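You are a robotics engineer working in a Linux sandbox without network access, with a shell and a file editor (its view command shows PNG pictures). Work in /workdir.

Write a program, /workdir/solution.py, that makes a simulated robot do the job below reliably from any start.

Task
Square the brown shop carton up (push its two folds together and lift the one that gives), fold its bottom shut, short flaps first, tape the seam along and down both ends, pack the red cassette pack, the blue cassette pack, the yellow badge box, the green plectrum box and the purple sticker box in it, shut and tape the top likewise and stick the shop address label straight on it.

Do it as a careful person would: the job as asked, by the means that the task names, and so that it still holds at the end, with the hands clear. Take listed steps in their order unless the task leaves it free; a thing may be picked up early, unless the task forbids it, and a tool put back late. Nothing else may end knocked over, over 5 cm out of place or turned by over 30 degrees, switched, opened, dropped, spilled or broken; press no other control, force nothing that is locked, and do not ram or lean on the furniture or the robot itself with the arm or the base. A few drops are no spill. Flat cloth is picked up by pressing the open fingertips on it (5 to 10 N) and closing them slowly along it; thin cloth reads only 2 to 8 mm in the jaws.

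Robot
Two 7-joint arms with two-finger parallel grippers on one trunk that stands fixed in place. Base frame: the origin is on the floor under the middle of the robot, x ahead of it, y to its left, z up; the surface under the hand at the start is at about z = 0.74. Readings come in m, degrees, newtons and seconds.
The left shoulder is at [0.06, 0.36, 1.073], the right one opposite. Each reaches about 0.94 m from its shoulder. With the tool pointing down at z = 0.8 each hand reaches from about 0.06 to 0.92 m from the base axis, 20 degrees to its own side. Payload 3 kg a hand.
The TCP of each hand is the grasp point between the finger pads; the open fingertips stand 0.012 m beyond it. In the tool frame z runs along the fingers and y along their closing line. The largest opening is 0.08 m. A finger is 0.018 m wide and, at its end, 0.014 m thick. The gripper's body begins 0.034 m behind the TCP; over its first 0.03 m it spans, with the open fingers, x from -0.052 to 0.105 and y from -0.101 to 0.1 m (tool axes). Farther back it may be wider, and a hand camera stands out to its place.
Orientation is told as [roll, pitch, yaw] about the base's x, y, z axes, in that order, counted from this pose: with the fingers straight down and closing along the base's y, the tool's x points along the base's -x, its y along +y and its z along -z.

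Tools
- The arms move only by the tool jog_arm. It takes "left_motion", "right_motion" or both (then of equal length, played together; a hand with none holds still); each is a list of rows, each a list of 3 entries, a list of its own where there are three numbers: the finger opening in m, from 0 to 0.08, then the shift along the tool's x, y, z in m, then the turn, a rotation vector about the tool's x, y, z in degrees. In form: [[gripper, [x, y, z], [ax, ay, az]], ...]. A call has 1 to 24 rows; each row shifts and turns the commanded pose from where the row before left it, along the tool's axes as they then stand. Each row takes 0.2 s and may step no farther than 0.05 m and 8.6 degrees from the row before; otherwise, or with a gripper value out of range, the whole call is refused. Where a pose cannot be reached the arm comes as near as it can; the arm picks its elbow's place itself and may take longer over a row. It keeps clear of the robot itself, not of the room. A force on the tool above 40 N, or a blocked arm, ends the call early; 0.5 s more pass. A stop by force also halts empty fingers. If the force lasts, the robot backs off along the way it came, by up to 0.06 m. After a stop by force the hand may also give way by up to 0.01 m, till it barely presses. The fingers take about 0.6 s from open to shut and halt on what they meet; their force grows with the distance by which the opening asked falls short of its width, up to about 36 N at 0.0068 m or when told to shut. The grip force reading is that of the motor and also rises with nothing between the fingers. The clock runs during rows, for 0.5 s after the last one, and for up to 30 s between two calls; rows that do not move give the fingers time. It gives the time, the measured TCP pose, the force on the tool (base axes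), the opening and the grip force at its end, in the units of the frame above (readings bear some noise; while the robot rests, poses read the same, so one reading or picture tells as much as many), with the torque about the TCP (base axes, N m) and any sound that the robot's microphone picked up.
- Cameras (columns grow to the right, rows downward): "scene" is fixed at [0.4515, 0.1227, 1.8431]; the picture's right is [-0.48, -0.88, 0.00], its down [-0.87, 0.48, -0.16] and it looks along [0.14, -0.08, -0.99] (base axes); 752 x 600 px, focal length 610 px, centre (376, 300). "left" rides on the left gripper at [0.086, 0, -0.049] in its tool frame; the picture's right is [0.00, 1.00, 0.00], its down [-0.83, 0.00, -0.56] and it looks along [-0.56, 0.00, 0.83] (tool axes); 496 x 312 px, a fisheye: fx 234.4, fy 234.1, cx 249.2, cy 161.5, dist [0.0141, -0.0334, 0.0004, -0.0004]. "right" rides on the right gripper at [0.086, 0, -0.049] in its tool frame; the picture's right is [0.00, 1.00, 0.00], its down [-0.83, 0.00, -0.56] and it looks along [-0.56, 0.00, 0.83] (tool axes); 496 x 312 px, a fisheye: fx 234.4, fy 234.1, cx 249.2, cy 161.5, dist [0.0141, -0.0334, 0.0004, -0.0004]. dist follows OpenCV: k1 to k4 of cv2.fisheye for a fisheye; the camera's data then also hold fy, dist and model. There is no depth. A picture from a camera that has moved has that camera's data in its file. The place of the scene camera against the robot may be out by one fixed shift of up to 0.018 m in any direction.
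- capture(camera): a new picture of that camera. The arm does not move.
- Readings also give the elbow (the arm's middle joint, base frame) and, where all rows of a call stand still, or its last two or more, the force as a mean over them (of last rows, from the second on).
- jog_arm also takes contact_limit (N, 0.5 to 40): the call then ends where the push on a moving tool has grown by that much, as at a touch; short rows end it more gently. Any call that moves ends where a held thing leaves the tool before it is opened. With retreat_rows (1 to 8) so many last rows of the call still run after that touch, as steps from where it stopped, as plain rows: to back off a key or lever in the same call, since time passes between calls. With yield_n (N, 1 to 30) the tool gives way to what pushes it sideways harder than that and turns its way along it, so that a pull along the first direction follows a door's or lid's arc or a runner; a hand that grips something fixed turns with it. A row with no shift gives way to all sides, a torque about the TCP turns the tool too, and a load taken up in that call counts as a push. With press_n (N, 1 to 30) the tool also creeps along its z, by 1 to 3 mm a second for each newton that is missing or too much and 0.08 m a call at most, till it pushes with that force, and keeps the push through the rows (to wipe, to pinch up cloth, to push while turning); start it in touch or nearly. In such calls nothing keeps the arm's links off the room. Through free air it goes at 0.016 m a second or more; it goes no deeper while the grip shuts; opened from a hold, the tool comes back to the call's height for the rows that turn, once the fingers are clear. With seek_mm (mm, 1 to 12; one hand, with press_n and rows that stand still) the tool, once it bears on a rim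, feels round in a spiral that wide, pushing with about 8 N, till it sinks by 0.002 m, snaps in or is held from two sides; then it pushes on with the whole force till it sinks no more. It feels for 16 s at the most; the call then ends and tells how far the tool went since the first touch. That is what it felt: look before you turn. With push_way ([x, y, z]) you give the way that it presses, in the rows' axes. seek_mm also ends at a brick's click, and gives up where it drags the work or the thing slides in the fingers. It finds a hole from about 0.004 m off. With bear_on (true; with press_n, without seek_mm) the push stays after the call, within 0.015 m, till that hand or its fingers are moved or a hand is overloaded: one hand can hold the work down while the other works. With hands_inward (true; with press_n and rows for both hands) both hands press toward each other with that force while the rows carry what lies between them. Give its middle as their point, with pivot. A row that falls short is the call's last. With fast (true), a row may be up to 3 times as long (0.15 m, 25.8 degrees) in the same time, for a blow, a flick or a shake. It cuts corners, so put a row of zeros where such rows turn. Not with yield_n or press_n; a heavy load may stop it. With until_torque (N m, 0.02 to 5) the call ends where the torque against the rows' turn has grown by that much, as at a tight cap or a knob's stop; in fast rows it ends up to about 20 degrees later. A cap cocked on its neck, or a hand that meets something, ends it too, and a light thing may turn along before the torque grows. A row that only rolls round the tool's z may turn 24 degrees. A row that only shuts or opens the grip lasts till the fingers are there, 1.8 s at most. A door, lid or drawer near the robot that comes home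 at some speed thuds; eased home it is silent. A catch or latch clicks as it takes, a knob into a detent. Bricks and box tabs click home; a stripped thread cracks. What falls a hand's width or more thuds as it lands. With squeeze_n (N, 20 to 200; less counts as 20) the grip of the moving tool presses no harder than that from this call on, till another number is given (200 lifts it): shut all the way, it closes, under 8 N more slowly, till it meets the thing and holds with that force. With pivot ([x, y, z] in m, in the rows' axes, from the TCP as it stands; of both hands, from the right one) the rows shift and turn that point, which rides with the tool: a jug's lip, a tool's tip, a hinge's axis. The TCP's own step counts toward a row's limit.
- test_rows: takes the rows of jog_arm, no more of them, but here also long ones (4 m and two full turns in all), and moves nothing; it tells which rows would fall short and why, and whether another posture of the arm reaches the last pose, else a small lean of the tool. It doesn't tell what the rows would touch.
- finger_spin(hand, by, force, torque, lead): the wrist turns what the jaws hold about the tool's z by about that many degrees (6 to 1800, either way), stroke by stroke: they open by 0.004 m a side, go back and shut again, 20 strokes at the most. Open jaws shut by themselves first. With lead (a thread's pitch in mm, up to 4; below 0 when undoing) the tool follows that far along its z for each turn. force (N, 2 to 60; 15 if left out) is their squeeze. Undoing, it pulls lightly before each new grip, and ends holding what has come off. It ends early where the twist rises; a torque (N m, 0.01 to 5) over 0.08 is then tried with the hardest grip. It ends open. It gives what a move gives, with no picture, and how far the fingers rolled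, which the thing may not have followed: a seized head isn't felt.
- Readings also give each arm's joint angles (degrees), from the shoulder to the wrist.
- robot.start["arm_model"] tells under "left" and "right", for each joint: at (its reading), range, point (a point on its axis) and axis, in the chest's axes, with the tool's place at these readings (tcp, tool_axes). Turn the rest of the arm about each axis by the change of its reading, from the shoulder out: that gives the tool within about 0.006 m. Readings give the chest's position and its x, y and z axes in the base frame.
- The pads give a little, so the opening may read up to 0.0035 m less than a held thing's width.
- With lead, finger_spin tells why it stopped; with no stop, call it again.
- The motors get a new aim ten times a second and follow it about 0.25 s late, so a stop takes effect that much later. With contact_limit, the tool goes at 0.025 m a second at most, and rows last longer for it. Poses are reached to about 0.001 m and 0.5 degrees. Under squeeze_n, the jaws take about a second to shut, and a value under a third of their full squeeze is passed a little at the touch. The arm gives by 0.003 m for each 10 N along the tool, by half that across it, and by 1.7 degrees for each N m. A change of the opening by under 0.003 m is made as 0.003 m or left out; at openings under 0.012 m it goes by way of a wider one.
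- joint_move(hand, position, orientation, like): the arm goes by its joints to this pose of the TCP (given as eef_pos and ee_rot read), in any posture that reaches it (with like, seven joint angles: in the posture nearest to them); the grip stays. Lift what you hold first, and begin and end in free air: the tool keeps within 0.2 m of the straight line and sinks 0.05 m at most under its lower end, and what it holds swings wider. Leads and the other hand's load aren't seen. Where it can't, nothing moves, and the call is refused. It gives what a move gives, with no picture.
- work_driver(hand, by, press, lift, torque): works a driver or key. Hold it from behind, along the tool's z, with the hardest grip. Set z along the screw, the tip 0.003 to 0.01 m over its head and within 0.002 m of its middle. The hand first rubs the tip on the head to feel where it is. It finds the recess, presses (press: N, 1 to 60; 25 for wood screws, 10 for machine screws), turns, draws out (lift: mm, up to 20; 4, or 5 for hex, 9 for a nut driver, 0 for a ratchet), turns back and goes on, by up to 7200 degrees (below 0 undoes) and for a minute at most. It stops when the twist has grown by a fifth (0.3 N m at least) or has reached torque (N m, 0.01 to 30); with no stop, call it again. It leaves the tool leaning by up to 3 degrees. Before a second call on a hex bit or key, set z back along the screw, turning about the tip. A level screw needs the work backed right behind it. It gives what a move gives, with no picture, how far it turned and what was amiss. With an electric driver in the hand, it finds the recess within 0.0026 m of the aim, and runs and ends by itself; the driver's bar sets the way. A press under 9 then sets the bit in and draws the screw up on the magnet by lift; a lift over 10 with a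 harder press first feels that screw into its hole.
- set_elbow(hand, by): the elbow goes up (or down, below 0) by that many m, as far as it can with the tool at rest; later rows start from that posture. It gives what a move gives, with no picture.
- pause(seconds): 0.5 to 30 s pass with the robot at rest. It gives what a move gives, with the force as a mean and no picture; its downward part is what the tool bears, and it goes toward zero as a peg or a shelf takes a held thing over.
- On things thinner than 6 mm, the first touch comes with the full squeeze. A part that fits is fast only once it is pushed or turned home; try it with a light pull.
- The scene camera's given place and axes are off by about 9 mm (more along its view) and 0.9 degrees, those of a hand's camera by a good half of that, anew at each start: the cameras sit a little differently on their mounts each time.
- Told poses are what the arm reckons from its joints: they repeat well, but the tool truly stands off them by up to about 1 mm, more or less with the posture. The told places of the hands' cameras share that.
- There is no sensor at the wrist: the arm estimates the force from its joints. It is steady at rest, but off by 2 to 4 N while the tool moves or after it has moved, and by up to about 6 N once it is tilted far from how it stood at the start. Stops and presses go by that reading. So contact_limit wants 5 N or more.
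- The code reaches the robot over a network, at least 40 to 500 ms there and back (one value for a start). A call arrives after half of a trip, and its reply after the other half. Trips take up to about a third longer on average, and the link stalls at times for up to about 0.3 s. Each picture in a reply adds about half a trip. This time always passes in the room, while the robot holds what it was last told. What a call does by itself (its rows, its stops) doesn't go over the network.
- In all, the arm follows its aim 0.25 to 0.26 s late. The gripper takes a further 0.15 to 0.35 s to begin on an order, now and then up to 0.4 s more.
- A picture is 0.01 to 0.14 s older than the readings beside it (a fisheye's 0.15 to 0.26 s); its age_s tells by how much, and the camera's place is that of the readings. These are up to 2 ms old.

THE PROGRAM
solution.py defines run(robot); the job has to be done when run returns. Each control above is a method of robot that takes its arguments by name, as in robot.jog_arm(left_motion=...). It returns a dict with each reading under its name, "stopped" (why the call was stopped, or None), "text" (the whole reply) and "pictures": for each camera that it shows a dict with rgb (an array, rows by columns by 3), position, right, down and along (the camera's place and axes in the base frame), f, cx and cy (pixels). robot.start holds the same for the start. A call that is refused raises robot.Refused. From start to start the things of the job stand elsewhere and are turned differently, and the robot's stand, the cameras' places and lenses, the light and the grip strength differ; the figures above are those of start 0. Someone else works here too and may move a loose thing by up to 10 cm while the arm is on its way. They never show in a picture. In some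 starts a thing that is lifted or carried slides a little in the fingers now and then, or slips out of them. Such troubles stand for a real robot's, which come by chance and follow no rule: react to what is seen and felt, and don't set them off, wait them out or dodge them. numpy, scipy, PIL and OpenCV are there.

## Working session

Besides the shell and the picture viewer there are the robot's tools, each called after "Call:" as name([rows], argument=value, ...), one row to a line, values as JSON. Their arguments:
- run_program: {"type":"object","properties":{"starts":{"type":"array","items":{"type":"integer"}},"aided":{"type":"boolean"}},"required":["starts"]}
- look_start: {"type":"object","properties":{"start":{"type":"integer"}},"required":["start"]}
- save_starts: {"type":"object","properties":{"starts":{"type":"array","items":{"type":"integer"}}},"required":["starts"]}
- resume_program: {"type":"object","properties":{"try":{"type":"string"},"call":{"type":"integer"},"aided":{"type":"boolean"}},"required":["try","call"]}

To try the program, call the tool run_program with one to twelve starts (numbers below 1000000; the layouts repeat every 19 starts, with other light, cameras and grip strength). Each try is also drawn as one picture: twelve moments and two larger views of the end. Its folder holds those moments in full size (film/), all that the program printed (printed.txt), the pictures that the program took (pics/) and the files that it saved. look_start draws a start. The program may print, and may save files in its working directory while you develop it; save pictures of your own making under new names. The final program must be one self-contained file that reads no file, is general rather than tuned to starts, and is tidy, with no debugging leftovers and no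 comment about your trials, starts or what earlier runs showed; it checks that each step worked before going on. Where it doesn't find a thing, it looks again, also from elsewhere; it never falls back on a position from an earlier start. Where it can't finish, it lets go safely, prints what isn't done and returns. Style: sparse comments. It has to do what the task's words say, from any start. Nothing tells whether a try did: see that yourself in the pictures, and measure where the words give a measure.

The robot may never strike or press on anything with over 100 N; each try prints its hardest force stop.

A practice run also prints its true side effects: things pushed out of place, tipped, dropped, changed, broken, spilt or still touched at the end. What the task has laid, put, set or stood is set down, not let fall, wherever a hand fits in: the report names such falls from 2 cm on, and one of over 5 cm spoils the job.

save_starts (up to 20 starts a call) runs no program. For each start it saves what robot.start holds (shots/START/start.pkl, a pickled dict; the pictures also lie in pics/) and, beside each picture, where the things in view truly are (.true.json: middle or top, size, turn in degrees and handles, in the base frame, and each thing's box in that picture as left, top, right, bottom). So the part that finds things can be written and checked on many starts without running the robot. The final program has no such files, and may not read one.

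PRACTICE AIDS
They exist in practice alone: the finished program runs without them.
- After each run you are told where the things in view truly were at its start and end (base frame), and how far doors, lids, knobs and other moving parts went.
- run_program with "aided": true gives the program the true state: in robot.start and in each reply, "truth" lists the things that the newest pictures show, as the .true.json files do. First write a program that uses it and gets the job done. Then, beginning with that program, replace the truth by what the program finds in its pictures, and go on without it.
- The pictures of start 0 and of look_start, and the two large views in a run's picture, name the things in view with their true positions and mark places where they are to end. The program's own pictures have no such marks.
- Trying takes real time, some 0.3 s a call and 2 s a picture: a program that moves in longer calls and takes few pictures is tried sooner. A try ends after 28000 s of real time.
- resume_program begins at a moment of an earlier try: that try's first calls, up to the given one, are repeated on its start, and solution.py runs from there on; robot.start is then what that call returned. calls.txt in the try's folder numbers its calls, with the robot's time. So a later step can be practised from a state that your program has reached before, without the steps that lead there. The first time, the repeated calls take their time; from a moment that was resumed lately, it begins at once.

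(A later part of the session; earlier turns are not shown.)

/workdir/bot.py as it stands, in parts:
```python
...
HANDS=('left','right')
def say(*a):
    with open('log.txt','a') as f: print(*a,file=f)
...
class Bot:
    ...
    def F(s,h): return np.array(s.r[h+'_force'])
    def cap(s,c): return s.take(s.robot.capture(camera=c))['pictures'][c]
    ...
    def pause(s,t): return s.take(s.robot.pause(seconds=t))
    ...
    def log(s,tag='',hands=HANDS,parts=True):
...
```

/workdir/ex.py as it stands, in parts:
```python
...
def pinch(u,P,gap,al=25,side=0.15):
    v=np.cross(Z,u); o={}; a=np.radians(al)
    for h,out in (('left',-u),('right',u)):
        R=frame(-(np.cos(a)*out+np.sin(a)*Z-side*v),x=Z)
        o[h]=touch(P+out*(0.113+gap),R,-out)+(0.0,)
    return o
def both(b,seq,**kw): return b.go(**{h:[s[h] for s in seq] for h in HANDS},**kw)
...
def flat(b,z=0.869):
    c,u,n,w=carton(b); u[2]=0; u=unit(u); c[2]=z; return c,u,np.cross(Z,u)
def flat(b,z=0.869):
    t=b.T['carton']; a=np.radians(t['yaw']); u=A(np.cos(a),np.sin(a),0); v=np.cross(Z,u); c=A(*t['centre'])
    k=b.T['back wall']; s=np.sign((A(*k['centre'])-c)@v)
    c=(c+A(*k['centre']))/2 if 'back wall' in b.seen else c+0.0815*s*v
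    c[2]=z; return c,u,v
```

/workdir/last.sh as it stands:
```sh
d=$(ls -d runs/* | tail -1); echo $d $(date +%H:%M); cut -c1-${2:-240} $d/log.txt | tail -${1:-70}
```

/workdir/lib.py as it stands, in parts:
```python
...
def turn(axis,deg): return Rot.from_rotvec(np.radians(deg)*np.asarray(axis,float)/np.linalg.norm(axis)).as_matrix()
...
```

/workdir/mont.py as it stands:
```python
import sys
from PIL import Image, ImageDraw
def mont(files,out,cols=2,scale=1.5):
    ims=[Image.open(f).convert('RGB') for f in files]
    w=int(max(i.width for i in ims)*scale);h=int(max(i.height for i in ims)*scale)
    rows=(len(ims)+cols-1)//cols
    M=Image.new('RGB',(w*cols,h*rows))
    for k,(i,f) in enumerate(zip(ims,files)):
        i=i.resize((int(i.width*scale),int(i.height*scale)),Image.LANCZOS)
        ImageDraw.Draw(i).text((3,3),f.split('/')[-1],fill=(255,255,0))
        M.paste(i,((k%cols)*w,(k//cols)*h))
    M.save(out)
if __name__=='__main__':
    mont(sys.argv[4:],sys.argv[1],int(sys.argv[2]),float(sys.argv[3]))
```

```bash
cd /workdir; ./last.sh 50 200
```

```text
runs/047_start17 00:13
    [-7.0, -10.0, 22.2, 148.8, 88.8, 62.6, 45.3] [0.084, 0.332, 1.3969] [92.2, -59.7, -89.5, 119.7, -62.8, 75.9, -0.5]
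    [-7.0, -9.9, 22.2, 148.7, 88.6, 62.6, 45.4] [0.084, 0.332, 1.3969] [23.7, -9.4, -34.3, 146.6, 59.9, 76.3, 42.6]
    [-8.7, 17.9, 19.0, 134.2, 73.8, 85.5, 105.8] [0.233, 0.36, 1.35] [19.8, 21.2, -31.4, 126.2, 59.9, 112.6, 100.1]
285.7 sq |L 453,48,851 F-5,10,3 w0 |R 461,-208,874 F0,-9,1 w0
    [-3.9, 35.7, 19.4, 126.7, 75.4, 76.8, 97.5] [0.3089, 0.35, 1.284] [20.7, 35.3, -26.1, 123.6, 66.4, 107.3, 91.5]
287.9 t0.17 |L 459,49,883 F-3,11,2 w0 |R 460,-207,905 F2,-11,-1 w0
   [0.454, 0.032, 0.9] [-0.25, -0.01, 0.97]
289.4 t0.33 |L 463,49,893 F-5,10,1 w0 |R 459,-208,910 F2,-10,1 w0
   [0.454, 0.032, 0.907] [-0.49, 0.0, 0.87]
290.9 t0.50 |L 466,49,893 F-3,8,2 w0 |R 458,-208,906 F1,-8,2 w0
   [0.494, 0.033, 0.869] [0.0, 0.0, 1.0]
292.5 t0.67 |L 469,48,884 F-2,9,1 w0 |R 458,-208,891 F1,-10,2 w0
   [0.494, 0.032, 0.869] [0.0, 0.0, 1.0]
294.0 t0.83 |L 470,49,866 F-4,8,2 w0 |R 459,-208,866 F0,-10,1 w0
   [0.493, 0.032, 0.869] [0.0, 0.0, 1.0]
295.5 t1.00 |L 471,49,843 F-4,9,3 w0 |R 460,-207,836 F0,-7,0 w0
   [0.493, 0.033, 0.869] [0.0, 0.0, 1.0]
297.5 down |L 471,49,824 F-3,9,5 w0 |R 461,-208,818 F-0,-6,2 w0
[[0.498, -0.079, 0.869], [0.04, -0.999, 0.0], [0.999, 0.04, 0.0], [-0.0, 0.0, -1.0]]
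306.5 sq |L 468,49,851 F-5,10,4 w0 |R 476,-207,873 F3,-8,0 w0
    [-4.7, 37.2, 19.8, 124.1, 74.0, 76.9, 99.0] [0.3141, 0.3529, 1.2781] [21.4, 37.3, -27.1, 120.6, 67.6, 108.8, 92.2]
308.7 t0.17 |L 462,49,887 F-3,8,0 w0 |R 463,-208,908 F2,-7,1 w0
   [0.482, 0.032, 0.911] [-0.23, 0.0, 0.97]
310.3 t0.33 |L 454,48,898 F-4,8,-0 w0 |R 449,-208,915 F2,-7,0 w0
   [0.468, 0.032, 0.925] [-0.47, -0.02, 0.88]
311.8 t0.50 |L 445,48,896 F-4,8,2 w0 |R 437,-209,909 F1,-6,0 w0
   [0.466, 0.032, 0.869] [0.0, 0.0, 1.0]
313.4 t0.67 |L 437,48,883 F-3,8,2 w0 |R 427,-209,889 F1,-6,2 w0
   [0.465, 0.031, 0.869] [0.0, 0.0, 1.0]
314.9 t0.83 |L 431,47,857 F-3,7,3 w0 |R 420,-210,858 F2,-6,1 w0
   [0.465, 0.031, 0.869] [0.0, 0.0, 1.0]
316.4 t1.00 |L 426,47,825 F-4,6,3 w0 |R 416,-210,820 F-0,-5,6 w0
   [0.465, 0.031, 0.869] [0.0, 0.0, 1.0]
318.4 down |L 425,45,806 F-3,6,4 w0 |R 415,-209,800 F1,-3,2 w0
[[0.471, -0.08, 0.869], [0.054, -0.999, 0.0], [0.999, 0.054, 0.0], [-0.0, 0.0, -1.0]]
322.1 end |L 462,100,987 F-2,1,2 w0 |R 457,-260,987 F1,-0,2 w0 | BB90 FB90 LB90 LT1 LW88 RB90 RT1 RW88 in[0.471, -0.078, 0.911] -87.0
```

```bash
cd /workdir; sed -n '143,158p' runs/047_start17/calls.txt; cat > solution.py <<'E'
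import sys; sys.path.insert(0,'/workdir')
from ex import *
def run(robot):
    b=Bot(robot); b.g['right']=0.0; b.g['left']=0.0
    c=A(0.459,-0.0795,0.869); a=np.radians(-87); u=A(np.cos(a),np.sin(a),0); v=np.cross(Z,u)
    def hands(P,roll,gap):
        M=turn(u,-roll)
        return {h:(P+M@(p-P),M@R,g) for h,(p,R,g) in pinch(u,P,gap,side=0.0).items()}
    c0=c; off=-0.005*Z; r0=75; r1=-15; c1=A(c[0],c[1],0.823); gap=-0.004
    def at(t):
        C=c0+(c1-c0)*t+Z*(0.02+0.04*np.sin(np.pi*t)); return hands(C+turn(u,-(r1-r0)*t)@off,r0+(r1-r0)*t,gap)
    for h in HANDS: b.cmd[h]=at(1/3)[h][:2]
    for t in np.arange(1/3,0.52,0.03):
        both(b,[at(t)],step=0.012,deg=4)
        b.cap('left'); b.log(f't{t:.2f}',parts=False); say('  ',b.T['left wall']['centre'],b.T['left wall']['axis'])
        b.cap('scene')
E
```

```text
143 272.7 s jog_arm
144 275.0 s joint_move
145 278.7 s joint_move
146 281.5 s jog_arm
147 282.9 s jog_arm
148 285.7 s jog_arm
149 286.5 s jog_arm
150 287.9 s jog_arm
151 288.0 s capture
152 289.4 s jog_arm
153 289.5 s capture
154 290.9 s jog_arm
155 291.0 s capture
156 292.5 s jog_arm
157 292.6 s capture
158 294.0 s jog_arm
```

Call:
resume_program(try="047_start17", call=153, aided=true)

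```text
start 17: the program ran to its end; ended at 297 s after 21 calls; force stops 0; side effects: shop carton right is still touched; shop carton left is still touched; picture: runs/048_start17/film.png
truly, at the start (base frame, m): brown shop carton middle [0.472, 0.066, 0.742], turned -92.0 degrees; red cassette pack middle [0.381, 0.33, 0.775], turned -93.0 degrees; brown shop carton inside top [0.43, 0.068, 0.823], turned -92.0 degrees; blue cassette pack middle [0.549, 0.438, 0.775], turned 129.0 degrees; yellow badge box middle [0.57, 0.323, 0.757], turned 136.0 degrees; green plectrum box middle [0.79, -0.01, 0.753], turned 125.0 degrees; purple sticker box middle [0.768, -0.171, 0.755], turned -30.0 degrees; shop address label middle [0.677, 0.302, 0.815], turned -74.0 degrees; brown shop carton back top flap middle [0.555, -0.097, 0.751], turned to 0.0 degrees (shut 90.0, open 0.0); brown shop carton back wall middle [0.466, -0.094, 0.751], turned to 178.0 degrees (shut 90.0, open 0.0); brown shop carton right top flap middle [0.55, -0.127, 0.745], turned to -0.0 degrees (shut 90.0, open 0.0); brown shop carton right wall middle [0.465, -0.124, 0.745], turned to 2.0 degrees (shut 90.0, open 0.0); brown shop carton front top flap middle [0.561, 0.063, 0.742], turned to 0.0 degrees (shut 90.0, open 0.0); brown shop carton left top flap middle [0.558, 0.093, 0.748], turned to 0.0 degrees (shut 90.0, open 0.0); brown shop carton left wall middle [0.473, 0.096, 0.748], turned to 2.0 degrees (shut 90.0, open 0.0); brown shop carton back bottom flap middle [0.377, -0.09, 0.751], turned to 0.0 degrees (shut 90.0, open 0.0)
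truly, at the end (base frame, m): brown shop carton middle [0.414, -0.08, 0.869], turned -88.0 degrees; red cassette pack middle [0.381, 0.33, 0.775], turned -93.0 degrees; brown shop carton inside top [0.496, -0.077, 0.911], turned -88.0 degrees; green plectrum box middle [0.79, -0.01, 0.753], turned 125.0 degrees; purple sticker box middle [0.768, -0.171, 0.755], turned -30.0 degrees; shop address label middle [0.677, 0.302, 0.815], turned -74.0 degrees; brown shop carton left wall middle [0.492, 0.032, 0.869], turned to 87.8 degrees (shut 90.0, open 0.0); brown shop carton right wall middle [0.501, -0.191, 0.869], turned to 87.7 degrees (shut 90.0, open 0.0); brown shop carton left bottom flap middle [0.492, -0.009, 0.913], turned to 89.9 degrees (shut 90.0, open 0.0); brown shop carton right bottom flap middle [0.5, -0.151, 0.913], turned to 89.9 degrees (shut 90.0, open 0.0); brown shop carton left top flap middle [0.492, 0.032, 0.784], turned to 0.0 degrees (shut 90.0, open 0.0); brown shop carton right top flap middle [0.5, -0.191, 0.784], turned to -0.0 degrees (shut 90.0, open 0.0); brown shop carton front bottom flap middle [0.455, -0.078, 0.917], turned to 90.2 degrees (shut 90.0, open 0.0); brown shop carton back bottom flap middle [0.537, -0.081, 0.917], turned to 90.2 degrees (shut 90.0, open 0.0); brown shop carton back wall middle [0.578, -0.079, 0.869], turned to 92.3 degrees (shut 90.0, open 0.0); brown shop carton front top flap middle [0.415, -0.08, 0.78], turned to 1.2 degrees (shut 90.0, open 0.0)
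truly, parts that move: brown shop carton back top flap turns from 90 (shut) to 0 (open) degrees: 0 at the start, 0 to 1.6 on the way, 1.6 at the end; brown shop carton back wall turns from 90 (shut) to 0 (open) degrees: 178 at the start, 92.2 to 178 on the way, 92.3 at the end; brown shop carton right top flap turns from 90 (shut) to 0 (open) degrees: -0 at the start, -0 to -0 on the way, -0 at the end; brown shop carton right wall turns from 90 (shut) to 0 (open) degrees: 2 at the start, 2 to 87.8 on the way, 87.7 at the end; brown shop carton front top flap turns from 90 (shut) to 0 (open) degrees: 0 at the start, 0 to 1.2 on the way, 1.2 at the end; brown shop carton left top flap turns from 90 (shut) to 0 (open) degrees: 0 at the start, 0 to 0 on the way, 0 at the end; brown shop carton left wall turns from 90 (shut) to 0 (open) degrees: 2 at the start, 2 to 87.8 on the way, 87.8 at the end; brown shop carton back bottom flap turns from 90 (shut) to 0 (open) degrees: 0 at the start, 0 to 90.2 on the way, 90.2 at the end
```

```bash
cd /workdir; ./last.sh 50 200; d=$(ls -d runs/* | tail -1); python3 mont.py v/a.png 3 1.1 $(ls $d/pics/*_left.png | tail -6)
```

```text
runs/048_start17 00:16
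290.4 t0.33 |L 463,48,892 F-4,10,1 w0 |R 459,-208,910 F2,-10,1 w0
   [0.454, 0.032, 0.907] [-0.49, 0.0, 0.87]
291.4 t0.36 |L 463,49,894 F-2,10,1 w0 |R 459,-208,910 F2,-9,1 w0
   [0.492, 0.032, 0.869] [0.0, 0.0, 1.0]
292.5 t0.39 |L 464,49,894 F-3,9,1 w0 |R 459,-208,910 F2,-10,1 w0
   [0.492, 0.032, 0.869] [0.0, 0.0, 1.0]
293.6 t0.42 |L 464,48,894 F-3,9,1 w0 |R 458,-208,908 F2,-10,1 w0
   [0.492, 0.032, 0.869] [0.0, 0.0, 1.0]
294.7 t0.45 |L 466,49,894 F-3,10,2 w0 |R 459,-208,908 F1,-10,1 w0
   [0.492, 0.032, 0.869] [0.0, 0.0, 1.0]
295.8 t0.48 |L 466,48,894 F-4,11,1 w0 |R 458,-208,907 F1,-8,0 w0
   [0.492, 0.032, 0.869] [0.0, 0.0, 1.0]
296.8 t0.51 |L 466,49,892 F-3,8,2 w0 |R 459,-208,904 F1,-8,0 w0
   [0.492, 0.032, 0.869] [0.0, 0.0, 1.0]
```

View /workdir/v/a.png

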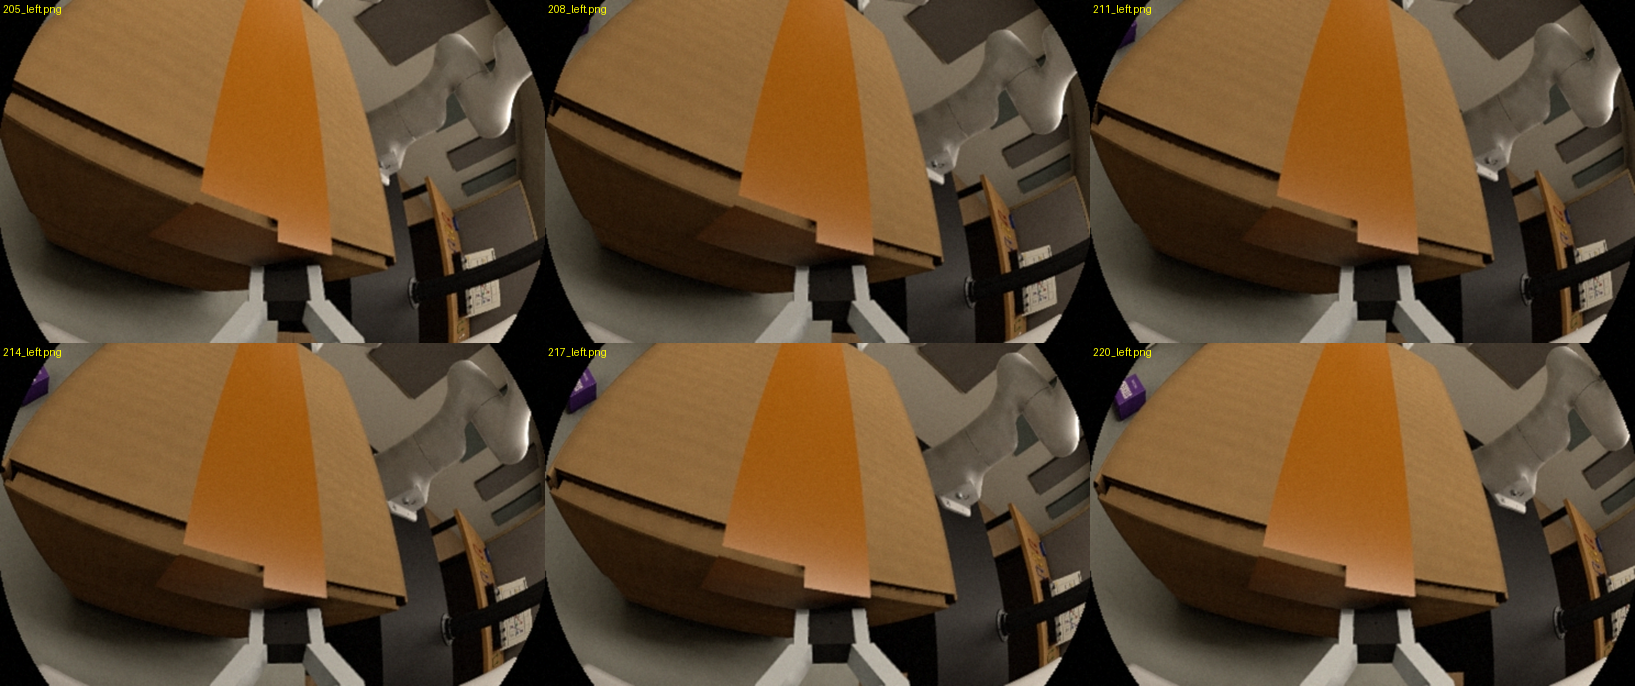

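```bash
cd /workdir; cat > solution.py <<'E'
import sys; sys.path.insert(0,'/workdir')
from ex import *
def run(robot):
    b=Bot(robot); b.g['right']=0.0; b.g['left']=0.0
    c=A(0.459,-0.0795,0.869); a=np.radians(-87); u=A(np.cos(a),np.sin(a),0); v=np.cross(Z,u)
    def hands(P,roll,gap):
        M=turn(u,-roll)
        return {h:(P+M@(p-P),M@R,g) for h,(p,R,g) in pinch(u,P,gap,side=0.0).items()}
    P=c-0.005*Z; gap=-0.004
    for h in HANDS: b.cmd[h]=hands(P,75,gap)[h][:2]
    for dz,r in [(0.03,75),(0.05,75),(0.07,75),(0.09,75),(0.09,65),(0.09,55),(0.09,48),(0.09,44),(0.09,40),(0.09,30),(0.09,10),(0.09,-15)]:
        both(b,[hands(P+dz*Z,r,gap)],step=0.012,deg=4)
        b.cap('left'); b.log(f'{dz} {r}',parts=False); say('  ',b.T['left wall']['centre'],b.T['left wall']['axis'])
E
```

```text
(no output)
```

Call:
resume_program(try="047_start17", call=148, aided=true)

```text
start 17: the program ran to its end; ended at 301 s after 24 calls; force stops 0; side effects: shop carton right is still touched; shop carton left is still touched; picture: runs/049_start17/film.png
truly, at the start (base frame, m): brown shop carton middle [0.472, 0.066, 0.742], turned -92.0 degrees; red cassette pack middle [0.381, 0.33, 0.775], turned -93.0 degrees; brown shop carton inside top [0.43, 0.068, 0.823], turned -92.0 degrees; blue cassette pack middle [0.549, 0.438, 0.775], turned 129.0 degrees; yellow badge box middle [0.57, 0.323, 0.757], turned 136.0 degrees; green plectrum box middle [0.79, -0.01, 0.753], turned 125.0 degrees; purple sticker box middle [0.768, -0.171, 0.755], turned -30.0 degrees; shop address label middle [0.677, 0.302, 0.815], turned -74.0 degrees; brown shop carton back top flap middle [0.555, -0.097, 0.751], turned to 0.0 degrees (shut 90.0, open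 0.0); brown shop carton back wall middle [0.466, -0.094, 0.751], turned to 178.0 degrees (shut 90.0, open 0.0); brown shop carton right top flap middle [0.55, -0.127, 0.745], turned to -0.0 degrees (shut 90.0, open 0.0); brown shop carton right wall middle [0.465, -0.124, 0.745], turned to 2.0 degrees (shut 90.0, open 0.0); brown shop carton front top flap middle [0.561, 0.063, 0.742], turned to 0.0 degrees (shut 90.0, open 0.0); brown shop carton left top flap middle [0.558, 0.093, 0.748], turned to 0.0 degrees (shut 90.0, open 0.0); brown shop carton left wall middle [0.473, 0.096, 0.748], turned to 2.0 degrees (shut 90.0, open 0.0); brown shop carton back bottom flap middle [0.377, -0.09, 0.751], turned to 0.0 degrees (shut 90.0, open 0.0)
truly, at the end (base frame, m): brown shop carton middle [0.464, -0.083, 0.83], turned -91.0 degrees; red cassette pack middle [0.381, 0.33, 0.775], turned -93.0 degrees; brown shop carton inside top [0.453, -0.077, 0.921], turned -91.0 degrees; blue cassette pack middle [0.549, 0.438, 0.775], turned 129.0 degrees; green plectrum box middle [0.79, -0.01, 0.753], turned 125.0 degrees; purple sticker box middle [0.768, -0.171, 0.755], turned -30.0 degrees; shop address label middle [0.677, 0.302, 0.815], turned -74.0 degrees; brown shop carton right wall middle [0.49, -0.193, 0.914], turned to 87.9 degrees (shut 90.0, open 0.0); brown shop carton right bottom flap middle [0.45, -0.151, 0.928], turned to 89.9 degrees (shut 90.0, open 0.0); brown shop carton left wall middle [0.495, 0.03, 0.899], turned to 87.9 degrees (shut 90.0, open 0.0); brown shop carton left bottom flap middle [0.452, -0.009, 0.916], turned to 89.9 degrees (shut 90.0, open 0.0); brown shop carton back bottom flap middle [0.462, -0.08, 0.962], turned to 90.2 degrees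 (shut 90.0, open 0.0); brown shop carton right top flap middle [0.57, -0.197, 0.885], turned to 0.0 degrees (shut 90.0, open 0.0); brown shop carton left top flap middle [0.575, 0.026, 0.869], turned to -0.0 degrees (shut 90.0, open 0.0); brown shop carton back wall middle [0.521, -0.08, 0.983], turned to 92.1 degrees (shut 90.0, open 0.0); brown shop carton front bottom flap middle [0.434, -0.079, 0.885], turned to 90.2 degrees (shut 90.0, open 0.0)
truly, parts that move: brown shop carton back top flap turns from 90 (shut) to 0 (open) degrees: 0 at the start, 0 to 1.6 on the way, 1.6 at the end; brown shop carton back wall turns from 90 (shut) to 0 (open) degrees: 178 at the start, 92.1 to 178 on the way, 92.1 at the end; brown shop carton right top flap turns from 90 (shut) to 0 (open) degrees: -0 at the start, -0 to -0 on the way, 0 at the end; brown shop carton right wall turns from 90 (shut) to 0 (open) degrees: 2 at the start, 2 to 87.9 on the way, 87.9 at the end; brown shop carton front top flap turns from 90 (shut) to 0 (open) degrees: 0 at the start, 0 to 0 on the way, 0 at the end; brown shop carton left top flap turns from 90 (shut) to 0 (open) degrees: 0 at the start, 0 to 0 on the way, -0 at the end; brown shop carton left wall turns from 90 (shut) to 0 (open) degrees: 2 at the start, 2 to 87.9 on the way, 87.9 at the end; brown shop carton back bottom flap turns from 90 (shut) to 0 (open) degrees: 0 at the start, 0 to 90.2 on the way, 90.2 at the end
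```

```bash
cd /workdir; ./last.sh 50 200
```

```text
runs/049_start17 00:18
286.9 0.03 75 |L 453,48,880 F-5,11,0 w0 |R 461,-208,904 F3,-10,2 w0
   [0.453, 0.032, 0.898] [0.0, 0.0, 1.0]
288.0 0.05 75 |L 454,48,900 F-3,10,1 w0 |R 460,-208,924 F3,-10,-0 w0
   [0.453, 0.032, 0.918] [0.0, 0.01, 1.0]
289.2 0.07 75 |L 454,48,920 F-4,10,1 w0 |R 460,-208,944 F3,-9,1 w0
   [0.453, 0.032, 0.938] [0.0, 0.01, 1.0]
290.3 0.09 75 |L 453,48,940 F-4,10,0 w0 |R 460,-208,965 F1,-10,0 w0
   [0.452, 0.032, 0.958] [0.0, 0.01, 1.0]
291.6 0.09 65 |L 455,48,941 F-3,10,-0 w0 |R 459,-208,964 F2,-10,1 w0
   [0.452, 0.032, 0.958] [-0.17, 0.0, 0.99]
293.0 0.09 55 |L 458,48,942 F-4,10,0 w0 |R 457,-208,963 F1,-10,1 w0
   [0.451, 0.032, 0.958] [-0.33, -0.01, 0.94]
294.1 0.09 48 |L 460,49,942 F-4,9,1 w0 |R 456,-208,960 F1,-10,1 w0
   [0.451, 0.032, 0.957] [-0.44, -0.02, 0.9]
295.1 0.09 44 |L 460,49,943 F-5,9,2 w0 |R 455,-207,960 F1,-9,0 w0
   [0.446, 0.029, 0.89] [-0.42, 0.06, 0.91]
296.0 0.09 40 |L 460,48,944 F-3,8,2 w0 |R 455,-207,960 F1,-9,0 w0
   [0.448, 0.029, 0.891] [-0.46, 0.05, 0.89]
297.3 0.09 30 |L 462,48,945 F-4,8,2 w0 |R 454,-207,958 F0,-7,-0 w0
   [0.45, 0.029, 0.892] [-0.48, 0.04, 0.88]
299.1 0.09 10 |L 465,48,948 F-2,8,2 w0 |R 454,-207,953 F1,-8,-1 w0
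   [0.47, 0.029, 0.889] [-0.72, 0.05, 0.69]
301.2 0.09 -15 |L 465,48,954 F-2,8,3 w0 |R 455,-207,948 F1,-8,-1 w0
   [0.495, 0.03, 0.899] [-0.94, 0.04, 0.35]
```

```bash
cd /workdir; cat > solution.py <<'E'
import sys; sys.path.insert(0,'/workdir')
from ex import *
def run(robot):
    b=Bot(robot); b.g['right']=0.0; b.g['left']=0.0
    c=A(0.459,-0.0795,0.869); a=np.radians(-87); u=A(np.cos(a),np.sin(a),0); v=np.cross(Z,u)
    def hands(P,roll,gap):
        M=turn(u,-roll)
        return {h:(P+M@(p-P),M@R,g) for h,(p,R,g) in pinch(u,P,gap,side=0.01).items()}
    P=c-0.005*Z; gap=-0.004
    both(b,[hands(P,40,0.03)]); both(b,[hands(P,40,gap)],step=0.004,tail=2)
    for dz,r in [(0.06,40),(0.06,20),(0.06,12),(0.06,5),(0.06,-20),(0.06,-40),(0.06,-50),(0.06,-20),(0.06,20),(0.06,40),(0.06,50),(0.06,60),(0.06,50),(0.06,40),(0.06,30)]:
        both(b,[hands(P+dz*Z,r,gap)],step=0.012,deg=4)
        b.cap('left'); b.log(f'{dz} {r}',parts=False); say('  ',b.T['left wall']['centre'],b.T['left wall']['axis'])
E
```

```text
(no output)
```

Call:
resume_program(try="047_start17", call=146, aided=true)

```text
start 17: the program ran to its end; ended at 311 s after 32 calls; force stops 0; side effects: shop carton right is still touched; shop carton left is still touched; picture: runs/050_start17/film.png
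truly, at the start (base frame, m): brown shop carton middle [0.472, 0.066, 0.742], turned -92.0 degrees; red cassette pack middle [0.381, 0.33, 0.775], turned -93.0 degrees; brown shop carton inside top [0.43, 0.068, 0.823], turned -92.0 degrees; blue cassette pack middle [0.549, 0.438, 0.775], turned 129.0 degrees; yellow badge box middle [0.57, 0.323, 0.757], turned 136.0 degrees; green plectrum box middle [0.79, -0.01, 0.753], turned 125.0 degrees; purple sticker box middle [0.768, -0.171, 0.755], turned -30.0 degrees; shop address label middle [0.677, 0.302, 0.815], turned -74.0 degrees; brown shop carton back top flap middle [0.555, -0.097, 0.751], turned to 0.0 degrees (shut 90.0, open 0.0); brown shop carton back wall middle [0.466, -0.094, 0.751], turned to 178.0 degrees (shut 90.0, open 0.0); brown shop carton right top flap middle [0.55, -0.127, 0.745], turned to -0.0 degrees (shut 90.0, open 0.0); brown shop carton right wall middle [0.465, -0.124, 0.745], turned to 2.0 degrees (shut 90.0, open 0.0); brown shop carton front top flap middle [0.561, 0.063, 0.742], turned to 0.0 degrees (shut 90.0, open 0.0); brown shop carton left top flap middle [0.558, 0.093, 0.748], turned to 0.0 degrees (shut 90.0, open 0.0); brown shop carton left wall middle [0.473, 0.096, 0.748], turned to 2.0 degrees (shut 90.0, open 0.0); brown shop carton back bottom flap middle [0.377, -0.09, 0.751], turned to 0.0 degrees (shut 90.0, open 0.0)
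truly, at the end (base frame, m): brown shop carton middle [0.372, -0.084, 0.87], turned -85.0 degrees; red cassette pack middle [0.381, 0.33, 0.775], turned -93.0 degrees; brown shop carton inside top [0.453, -0.077, 0.913], turned -85.0 degrees; blue cassette pack middle [0.549, 0.438, 0.775], turned 129.0 degrees; yellow badge box middle [0.57, 0.323, 0.757], turned 136.0 degrees; green plectrum box middle [0.79, -0.01, 0.753], turned 125.0 degrees; purple sticker box middle [0.768, -0.171, 0.755], turned -30.0 degrees; shop address label middle [0.677, 0.302, 0.815], turned -74.0 degrees; brown shop carton right wall middle [0.464, -0.192, 0.872], turned to 87.8 degrees (shut 90.0, open 0.0); brown shop carton left wall middle [0.445, 0.031, 0.871], turned to 87.8 degrees (shut 90.0, open 0.0); brown shop carton right bottom flap middle [0.461, -0.151, 0.916], turned to 89.9 degrees (shut 90.0, open 0.0); brown shop carton left bottom flap middle [0.446, -0.009, 0.915], turned to 89.9 degrees (shut 90.0, open 0.0); brown shop carton back bottom flap middle [0.494, -0.079, 0.92], turned to 90.2 degrees (shut 90.0, open 0.0); brown shop carton right top flap middle [0.465, -0.192, 0.787], turned to 0.0 degrees (shut 90.0, open 0.0); brown shop carton left top flap middle [0.446, 0.031, 0.786], turned to -0.0 degrees (shut 90.0, open 0.0); brown shop carton front bottom flap middle [0.412, -0.081, 0.918], turned to 90.2 degrees (shut 90.0, open 0.0)
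truly, parts that move: brown shop carton back top flap turns from 90 (shut) to 0 (open) degrees: 0 at the start, 0 to 1.6 on the way, 1.6 at the end; brown shop carton back wall turns from 90 (shut) to 0 (open) degrees: 178 at the start, 92.2 to 178 on the way, 92.2 at the end; brown shop carton right top flap turns from 90 (shut) to 0 (open) degrees: -0 at the start, -0 to -0 on the way, 0 at the end; brown shop carton right wall turns from 90 (shut) to 0 (open) degrees: 2 at the start, 2 to 87.8 on the way, 87.8 at the end; brown shop carton front top flap turns from 90 (shut) to 0 (open) degrees: 0 at the start, 0 to 0 on the way, 0 at the end; brown shop carton left top flap turns from 90 (shut) to 0 (open) degrees: 0 at the start, 0 to 0 on the way, -0 at the end; brown shop carton left wall turns from 90 (shut) to 0 (open) degrees: 2 at the start, 2 to 87.8 on the way, 87.8 at the end; brown shop carton back bottom flap turns from 90 (shut) to 0 (open) degrees: 0 at the start, 0 to 90.2 on the way, 90.2 at the end
```

```bash
cd /workdir; ./last.sh 50 200
```

```text
runs/050_start17 00:20
287.6 0.06 40 |L 460,48,913 F-4,8,0 w0 |R 474,-207,913 F2,-8,-0 w0
   [0.449, 0.032, 0.869] [0.0, 0.0, 1.0]
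289.3 0.06 20 |L 463,48,916 F-4,9,4 w0 |R 477,-207,917 F2,-9,0 w0
   [0.455, 0.032, 0.873] [-0.05, 0.0, 1.0]
290.5 0.06 12 |L 464,49,918 F-2,8,2 w0 |R 478,-207,919 F1,-7,1 w0
   [0.456, 0.032, 0.875] [-0.07, 0.0, 1.0]
291.6 0.06 5 |L 464,49,919 F-2,10,2 w0 |R 478,-207,920 F1,-9,1 w0
   [0.457, 0.032, 0.876] [-0.09, 0.0, 1.0]
293.7 0.06 -20 |L 465,48,924 F-4,7,2 w0 |R 479,-206,925 F1,-8,0 w0
   [0.459, 0.032, 0.878] [-0.11, 0.0, 0.99]
295.6 0.06 -40 |L 463,47,929 F-4,7,2 w0 |R 477,-206,929 F1,-6,-0 w0
   [0.459, 0.032, 0.877] [-0.11, -0.01, 0.99]
296.9 0.06 -50 |L 462,47,930 F-5,5,3 w0 |R 477,-205,931 F1,-4,1 w0
   [0.459, 0.032, 0.877] [-0.1, 0.0, 1.0]
299.2 0.06 -20 |L 464,47,924 F-3,6,3 w0 |R 478,-205,925 F0,-5,0 w0
   [0.449, 0.032, 0.875] [0.08, 0.01, 1.0]
302.2 0.06 20 |L 463,46,918 F-4,4,8 w0 |R 477,-204,919 F2,-3,7 w0
   [0.448, 0.031, 0.869] [0.0, 0.0, 1.0]
303.9 0.06 40 |L 460,48,915 F-2,8,9 w0 |R 475,-205,920 F1,-6,16 w0
   [0.444, 0.031, 0.869] [0.0, 0.0, 1.0]
305.4 0.06 50 |L 459,47,914 F-2,9,6 w0 |R 474,-208,916 F1,-8,8 w0
   [0.442, 0.03, 0.869] [0.0, 0.0, 1.0]
306.7 0.06 60 |L 456,47,913 F-4,8,7 w0 |R 472,-208,914 F4,-9,7 w0
   [0.44, 0.03, 0.869] [0.0, 0.0, 1.0]
308.0 0.06 50 |L 458,48,912 F-4,10,4 w0 |R 473,-207,914 F2,-9,5 w0
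   [0.442, 0.031, 0.869] [0.0, 0.0, 1.0]
309.4 0.06 40 |L 460,48,913 F-4,9,2 w0 |R 475,-207,914 F2,-8,2 w0
   [0.442, 0.031, 0.869] [0.0, 0.0, 1.0]
310.7 0.06 30 |L 462,48,914 F-2,11,3 w0 |R 476,-207,915 F2,-9,0 w0
   [0.445, 0.031, 0.871] [-0.02, 0.0, 1.0]
```

```bash
cd /workdir; cat > solution.py <<'E'
import sys; sys.path.insert(0,'/workdir')
from ex import *
def run(robot):
    b=Bot(robot); b.g['right']=0.0; b.g['left']=0.0
    b.cap('scene')
    for k,(gap,roll) in enumerate([(-0.004,0),(-0.004,0),(-0.004,0),(-0.004,0),(-0.007,0),(-0.007,0),(-0.010,0),(-0.010,0),(-0.003,0),(-0.003,0)]):
        c,u,v=flat(b)
        def hands(P,roll,gap):
            M=turn(u,-roll)
            return {h:(P+M@(p-P),M@R,g) for h,(p,R,g) in pinch(u,P,gap,side=0.1).items()}
        P=c+0.01*Z
        both(b,[hands(P,roll,0.02)]); both(b,[hands(P,roll,gap)],step=0.004,tail=2)
        o=[]
        for dz in (0.015,0.03,0.045,0.06):
            both(b,[hands(P+dz*Z,roll,gap)],step=0.012,deg=4)
            b.cap('left'); o.append(b.T['left wall']['centre'][2])
        say(k,gap,b.F('left'),o)
        both(b,[hands(P,roll,gap),hands(P,roll,0.02)],step=0.012); b.cap('scene')
E
```

```text
(no output)
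```

Call:
resume_program(try="047_start17", call=145, aided=true)

```text
start 17: the program crashed; ended at 279 s after 1 calls; force stops 0; side effects: none; picture: runs/051_start17/film.png
truly, at the start (base frame, m): brown shop carton middle [0.472, 0.066, 0.742], turned -92.0 degrees; red cassette pack middle [0.381, 0.33, 0.775], turned -93.0 degrees; brown shop carton inside top [0.43, 0.068, 0.823], turned -92.0 degrees; blue cassette pack middle [0.549, 0.438, 0.775], turned 129.0 degrees; yellow badge box middle [0.57, 0.323, 0.757], turned 136.0 degrees; green plectrum box middle [0.79, -0.01, 0.753], turned 125.0 degrees; purple sticker box middle [0.768, -0.171, 0.755], turned -30.0 degrees; shop address label middle [0.677, 0.302, 0.815], turned -74.0 degrees; brown shop carton back top flap middle [0.555, -0.097, 0.751], turned to 0.0 degrees (shut 90.0, open 0.0); brown shop carton back wall middle [0.466, -0.094, 0.751], turned to 178.0 degrees (shut 90.0, open 0.0); brown shop carton right top flap middle [0.55, -0.127, 0.745], turned to -0.0 degrees (shut 90.0, open 0.0); brown shop carton right wall middle [0.465, -0.124, 0.745], turned to 2.0 degrees (shut 90.0, open 0.0); brown shop carton front top flap middle [0.561, 0.063, 0.742], turned to 0.0 degrees (shut 90.0, open 0.0); brown shop carton left top flap middle [0.558, 0.093, 0.748], turned to 0.0 degrees (shut 90.0, open 0.0); brown shop carton left wall middle [0.473, 0.096, 0.748], turned to 2.0 degrees (shut 90.0, open 0.0); brown shop carton back bottom flap middle [0.377, -0.09, 0.751], turned to 0.0 degrees (shut 90.0, open 0.0)
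truly, at the end (base frame, m): brown shop carton middle [0.377, -0.082, 0.869], turned -86.0 degrees; red cassette pack middle [0.381, 0.33, 0.775], turned -93.0 degrees; brown shop carton inside top [0.459, -0.077, 0.911], turned -86.0 degrees; blue cassette pack middle [0.549, 0.438, 0.775], turned 129.0 degrees; yellow badge box middle [0.57, 0.323, 0.757], turned 136.0 degrees; green plectrum box middle [0.79, -0.01, 0.753], turned 125.0 degrees; purple sticker box middle [0.768, -0.171, 0.755], turned -30.0 degrees; shop address label middle [0.677, 0.302, 0.815], turned -74.0 degrees; brown shop carton right bottom flap middle [0.465, -0.151, 0.913], turned to 90.0 degrees (shut 90.0, open 0.0); brown shop carton left bottom flap middle [0.453, -0.009, 0.913], turned to 90.0 degrees (shut 90.0, open 0.0); brown shop carton right wall middle [0.466, -0.192, 0.869], turned to 87.8 degrees (shut 90.0, open 0.0); brown shop carton left wall middle [0.452, 0.032, 0.869], turned to 87.8 degrees (shut 90.0, open 0.0); brown shop carton front bottom flap middle [0.418, -0.079, 0.917], turned to 90.2 degrees (shut 90.0, open 0.0); brown shop carton back bottom flap middle [0.5, -0.08, 0.917], turned to 90.2 degrees (shut 90.0, open 0.0); brown shop carton right top flap middle [0.466, -0.192, 0.784], turned to 0.0 degrees (shut 90.0, open 0.0); brown shop carton left top flap middle [0.452, 0.032, 0.784], turned to -0.0 degrees (shut 90.0, open 0.0)
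truly, parts that move: brown shop carton back top flap turns from 90 (shut) to 0 (open) degrees: 0 at the start, 0 to 1.6 on the way, 1.6 at the end; brown shop carton back wall turns from 90 (shut) to 0 (open) degrees: 178 at the start, 92.2 to 178 on the way, 92.2 at the end; brown shop carton right top flap turns from 90 (shut) to 0 (open) degrees: -0 at the start, -0 to -0 on the way, 0 at the end; brown shop carton right wall turns from 90 (shut) to 0 (open) degrees: 2 at the start, 2 to 87.8 on the way, 87.8 at the end; brown shop carton front top flap turns from 90 (shut) to 0 (open) degrees: 0 at the start, 0 to 0 on the way, 0 at the end; brown shop carton left top flap turns from 90 (shut) to 0 (open) degrees: 0 at the start, 0 to 0 on the way, -0 at the end; brown shop carton left wall turns from 90 (shut) to 0 (open) degrees: 2 at the start, 2 to 87.8 on the way, 87.8 at the end; brown shop carton back bottom flap turns from 90 (shut) to 0 (open) degrees: 0 at the start, 0 to 90.2 on the way, 90.2 at the end
Traceback (most recent call last):
  File "solution.py", line 7, in run
    c,u,v=flat(b)
          ~~~~^^^
  File "/workdir/ex.py", line 44, in flat
    k=b.T['back wall']; s=np.sign((A(*k['centre'])-c)@v)
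      ~~~^^^^^^^^^^^^^
KeyError: 'back wall'
```

```bash
cd /workdir; ./last.sh 50 200
```

```text
runs/051_start17 00:22cut: runs/051_start17/log.txt: No such file or directory
```

```bash
cd /workdir; sed -i 's/c,u,v=flat(b)/t=b.T["left wall"]; t2=b.T["right wall"]; c=(A(*t["centre"])+A(*t2["centre"]))\/2; u=unit(A(*t2["centre"])-t["centre"]); u=turn(Z,-0.7)@u/; s/b.cap(.scene.)/b.cap("left"); b.cap("right")/' solution.py
```

```text
(no output)
```

Call:
resume_program(try="047_start17", call=145, aided=true)

```text
start 17: the program crashed; ended at 299 s after 26 calls; force stops 1, the hardest at 47 N; side effects: none; picture: runs/052_start17/film.png
truly, at the start (base frame, m): brown shop carton middle [0.472, 0.066, 0.742], turned -92.0 degrees; red cassette pack middle [0.381, 0.33, 0.775], turned -93.0 degrees; brown shop carton inside top [0.43, 0.068, 0.823], turned -92.0 degrees; blue cassette pack middle [0.549, 0.438, 0.775], turned 129.0 degrees; yellow badge box middle [0.57, 0.323, 0.757], turned 136.0 degrees; green plectrum box middle [0.79, -0.01, 0.753], turned 125.0 degrees; purple sticker box middle [0.768, -0.171, 0.755], turned -30.0 degrees; shop address label middle [0.677, 0.302, 0.815], turned -74.0 degrees; brown shop carton back top flap middle [0.555, -0.097, 0.751], turned to 0.0 degrees (shut 90.0, open 0.0); brown shop carton back wall middle [0.466, -0.094, 0.751], turned to 178.0 degrees (shut 90.0, open 0.0); brown shop carton right top flap middle [0.55, -0.127, 0.745], turned to -0.0 degrees (shut 90.0, open 0.0); brown shop carton right wall middle [0.465, -0.124, 0.745], turned to 2.0 degrees (shut 90.0, open 0.0); brown shop carton front top flap middle [0.561, 0.063, 0.742], turned to 0.0 degrees (shut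 90.0, open 0.0); brown shop carton left top flap middle [0.558, 0.093, 0.748], turned to 0.0 degrees (shut 90.0, open 0.0); brown shop carton left wall middle [0.473, 0.096, 0.748], turned to 2.0 degrees (shut 90.0, open 0.0); brown shop carton back bottom flap middle [0.377, -0.09, 0.751], turned to 0.0 degrees (shut 90.0, open 0.0)
truly, at the end (base frame, m): brown shop carton middle [0.381, -0.089, 0.869], turned -82.0 degrees; red cassette pack middle [0.381, 0.33, 0.775], turned -93.0 degrees; brown shop carton inside top [0.462, -0.079, 0.911], turned -82.0 degrees; blue cassette pack middle [0.549, 0.438, 0.775], turned 129.0 degrees; green plectrum box middle [0.79, -0.01, 0.753], turned 125.0 degrees; purple sticker box middle [0.768, -0.171, 0.755], turned -30.0 degrees; shop address label middle [0.677, 0.302, 0.815], turned -74.0 degrees; brown shop carton right wall middle [0.478, -0.192, 0.869], turned to 87.8 degrees (shut 90.0, open 0.0); brown shop carton left wall middle [0.448, 0.029, 0.869], turned to 87.8 degrees (shut 90.0, open 0.0); brown shop carton right bottom flap middle [0.473, -0.152, 0.913], turned to 89.9 degrees (shut 90.0, open 0.0); brown shop carton left bottom flap middle [0.452, -0.011, 0.913], turned to 89.9 degrees (shut 90.0, open 0.0); brown shop carton right top flap middle [0.477, -0.192, 0.784], turned to 0.0 degrees (shut 90.0, open 0.0); brown shop carton left top flap middle [0.448, 0.029, 0.784], turned to -0.0 degrees (shut 90.0, open 0.0); brown shop carton back bottom flap middle [0.504, -0.079, 0.917], turned to 90.2 degrees (shut 90.0, open 0.0); brown shop carton front bottom flap middle [0.421, -0.084, 0.917], turned to 90.2 degrees (shut 90.0, open 0.0); brown shop carton back wall middle [0.544, -0.074, 0.869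], turned to 92.2 degrees (shut 90.0, open 0.0)
truly, parts that move: brown shop carton back top flap turns from 90 (shut) to 0 (open) degrees: 0 at the start, 0 to 1.6 on the way, 1.6 at the end; brown shop carton back wall turns from 90 (shut) to 0 (open) degrees: 178 at the start, 92.2 to 178 on the way, 92.2 at the end; brown shop carton right top flap turns from 90 (shut) to 0 (open) degrees: -0 at the start, -0 to -0 on the way, 0 at the end; brown shop carton right wall turns from 90 (shut) to 0 (open) degrees: 2 at the start, 2 to 87.8 on the way, 87.8 at the end; brown shop carton front top flap turns from 90 (shut) to 0 (open) degrees: 0 at the start, 0 to 0 on the way, 0 at the end; brown shop carton left top flap turns from 90 (shut) to 0 (open) degrees: 0 at the start, 0 to 0 on the way, -0 at the end; brown shop carton left wall turns from 90 (shut) to 0 (open) degrees: 2 at the start, 2 to 87.8 on the way, 87.8 at the end; brown shop carton back bottom flap turns from 90 (shut) to 0 (open) degrees: 0 at the start, 0 to 90.2 on the way, 90.2 at the end
Traceback (most recent call last):
  File "solution.py", line 18, in run
    both(b,[hands(P,roll,gap),hands(P,roll,0.02)],step=0.012); b.cap("left"); b.cap("right")
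    ~~~~^^^^^^^^^^^^^^^^^^^^^^^^^^^^^^^^^^^^^^^^^^^^^^^^^^^^^
  File "/workdir/ex.py", line 21, in both
    def both(b,seq,**kw): return b.go(**{h:[s[h] for s in seq] for h in HANDS},**kw)
                                 ~~~~^^^^^^^^^^^^^^^^^^^^^^^^^^^^^^^^^^^^^^^^^^^^^^^
  File "/workdir/bot.py", line 58, in go
    if 'contact_limit' not in kw and s.strict: s.log('abort'); raise Abort()
                                                               ^^^^^^^^^^^^^
bot.Abort
```

```bash
cd /workdir; ./last.sh 50 200
```

```text
runs/052_start17 00:23
0 -0.004 [-3.3  7.9  2.1] [0.869, 0.869, 0.878, 0.893]
1 -0.004 [-3.1  5.1  2.7] [0.869, 0.869, 0.879, 0.894]
   STOP stopped in row 5 (left hand): the force on the tool passed its limit at 47 N (the readings are from after the 
298.7 abort |L 463,49,901 F-2,1,3 w10 |R 484,-210,902 F1,-1,-0 w0 | BB90 FB90 LB90 LT-0 LW88 RB90 RT0 RW88 in[0.463, -0.078, 0.911] -82.0
```

```bash
cd /workdir; cat > solution.py <<'E'
import sys; sys.path.insert(0,'/workdir')
from ex import *
def run(robot):
    b=Bot(robot); b.g['right']=0.0; b.g['left']=0.0
    c=A(0.467,-0.076,0.869); u=A(-0.027,-1,0)
    def hands(P,roll,gap):
        M=turn(u,-roll)
        return {h:(P+M@(p-P),M@R,g) for h,(p,R,g) in pinch(u,P,gap,side=0.1).items()}
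    both(b,[hands(c+0.1*Z,0,0.08)])
    for k,(gap,roll,wait) in enumerate([(-0.004,0,0),(-0.004,0,0),(-0.004,0,0),(-0.004,0,8),(-0.004,0,0),(-0.004,0,0)]):
        for _ in range(wait): b.pause(30)
        P=c-0.01*Z
        both(b,[hands(P,roll,0.02)]); both(b,[hands(P,roll,gap)],step=0.004,tail=2)
        o=[]
        for dz in (0.005,0.015,0.03):
            both(b,[hands(P+dz*Z,roll,gap)],step=0.012,deg=4)
            b.cap('left'); o.append(b.T['left wall']['centre'][2])
        say(k,gap,b.F('left'),o,b.r['time'])
        both(b,[hands(P,roll,gap),hands(P,roll,0.02)],step=0.012)
E
```

```text
(no output)
```

Call:
resume_program(try="022_start17", call=68, aided=true)

```text
start 17: the program ran to its end; ended at 410 s after 63 calls; force stops 6, the hardest at 64 N; side effects: none; picture: runs/053_start17/film.png
truly, at the start (base frame, m): brown shop carton middle [0.472, 0.066, 0.742], turned -92.0 degrees; red cassette pack middle [0.381, 0.33, 0.775], turned -93.0 degrees; brown shop carton inside top [0.43, 0.068, 0.823], turned -92.0 degrees; blue cassette pack middle [0.549, 0.438, 0.775], turned 129.0 degrees; yellow badge box middle [0.57, 0.323, 0.757], turned 136.0 degrees; green plectrum box middle [0.79, -0.01, 0.753], turned 125.0 degrees; purple sticker box middle [0.768, -0.171, 0.755], turned -30.0 degrees; shop address label middle [0.677, 0.302, 0.815], turned -74.0 degrees; brown shop carton back top flap middle [0.555, -0.097, 0.751], turned to 0.0 degrees (shut 90.0, open 0.0); brown shop carton back wall middle [0.466, -0.094, 0.751], turned to 178.0 degrees (shut 90.0, open 0.0); brown shop carton right top flap middle [0.55, -0.127, 0.745], turned to -0.0 degrees (shut 90.0, open 0.0); brown shop carton right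 wall middle [0.465, -0.124, 0.745], turned to 2.0 degrees (shut 90.0, open 0.0); brown shop carton front top flap middle [0.561, 0.063, 0.742], turned to 0.0 degrees (shut 90.0, open 0.0); brown shop carton left top flap middle [0.558, 0.093, 0.748], turned to 0.0 degrees (shut 90.0, open 0.0); brown shop carton left wall middle [0.473, 0.096, 0.748], turned to 2.0 degrees (shut 90.0, open 0.0); brown shop carton back bottom flap middle [0.377, -0.09, 0.751], turned to 0.0 degrees (shut 90.0, open 0.0)
truly, at the end (base frame, m): brown shop carton middle [0.403, -0.069, 0.869], turned -77.0 degrees; blue cassette pack middle [0.549, 0.438, 0.775], turned 129.0 degrees; green plectrum box middle [0.79, -0.01, 0.753], turned 125.0 degrees; purple sticker box middle [0.768, -0.171, 0.755], turned -30.0 degrees; shop address label middle [0.677, 0.302, 0.815], turned -74.0 degrees; brown shop carton left wall middle [0.461, 0.032, 0.869], turned to 71.3 degrees (shut 90.0, open 0.0); brown shop carton right wall middle [0.509, -0.187, 0.869], turned to 71.3 degrees (shut 90.0, open 0.0); brown shop carton left top flap middle [0.461, 0.032, 0.784], turned to 0.0 degrees (shut 90.0, open 0.0); brown shop carton right top flap middle [0.508, -0.187, 0.784], turned to 0.0 degrees (shut 90.0, open 0.0); brown shop carton left bottom flap middle [0.461, 0.032, 0.954], turned to 0.0 degrees (shut 90.0, open 0.0); brown shop carton right bottom flap middle [0.508, -0.187, 0.954], turned to 0.0 degrees (shut 90.0, open 0.0); brown shop carton back wall middle [0.566, -0.085, 0.869], turned to 108.7 degrees (shut 90.0, open 0.0); brown shop carton front top flap middle [0.403, -0.069, 0.78], turned to 0.1 degrees (shut 90.0, open 0.0); brown shop carton front bottom flap middle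 [0.403, -0.069, 0.958], turned to 0.0 degrees (shut 90.0, open 0.0); brown shop carton back bottom flap middle [0.566, -0.085, 0.958], turned to 0.0 degrees (shut 90.0, open 0.0); red tape gun middle [0.621, -0.437, 0.769], turned 29.0 degrees
truly, parts that move: brown shop carton back top flap turns from 90 (shut) to 0 (open) degrees: 0 at the start, 0 to 0.8 on the way, 0.8 at the end; brown shop carton back wall turns from 90 (shut) to 0 (open) degrees: 178 at the start, 45 to 178 on the way, 108.7 at the end; brown shop carton right top flap turns from 90 (shut) to 0 (open) degrees: -0 at the start, -0 to -0 on the way, 0 at the end; brown shop carton right wall turns from 90 (shut) to 0 (open) degrees: 2 at the start, 2 to 135 on the way, 71.3 at the end; brown shop carton front top flap turns from 90 (shut) to 0 (open) degrees: 0 at the start, 0 to 0.1 on the way, 0.1 at the end; brown shop carton left top flap turns from 90 (shut) to 0 (open) degrees: 0 at the start, 0 to 0 on the way, 0 at the end; brown shop carton left wall turns from 90 (shut) to 0 (open) degrees: 2 at the start, 2 to 135 on the way, 71.3 at the end; brown shop carton back bottom flap turns from 90 (shut) to 0 (open) degrees: 0 at the start, 0 to 0 on the way, 0 at the end
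```

```bash
cd /workdir; ./last.sh 50 200
```

```text
runs/053_start17 00:31
0 -0.004 [-2.2  0.4  1.4] [0.869, 0.869, 0.869] 125.3
1 -0.004 [-3.4  0.8  2.1] [0.869, 0.869, 0.869] 132.9
2 -0.004 [-2.7  1.2  3.9] [0.869, 0.869, 0.869] 140.5
3 -0.004 [-3.4 -0.1  1.7] [0.869, 0.869, 0.869] 392.8
4 -0.004 [-3.9 -0.1  2.1] [0.869, 0.869, 0.869] 400.4
5 -0.004 [-3.1  0.6  3.1] [0.869, 0.869, 0.869] 408.0
```

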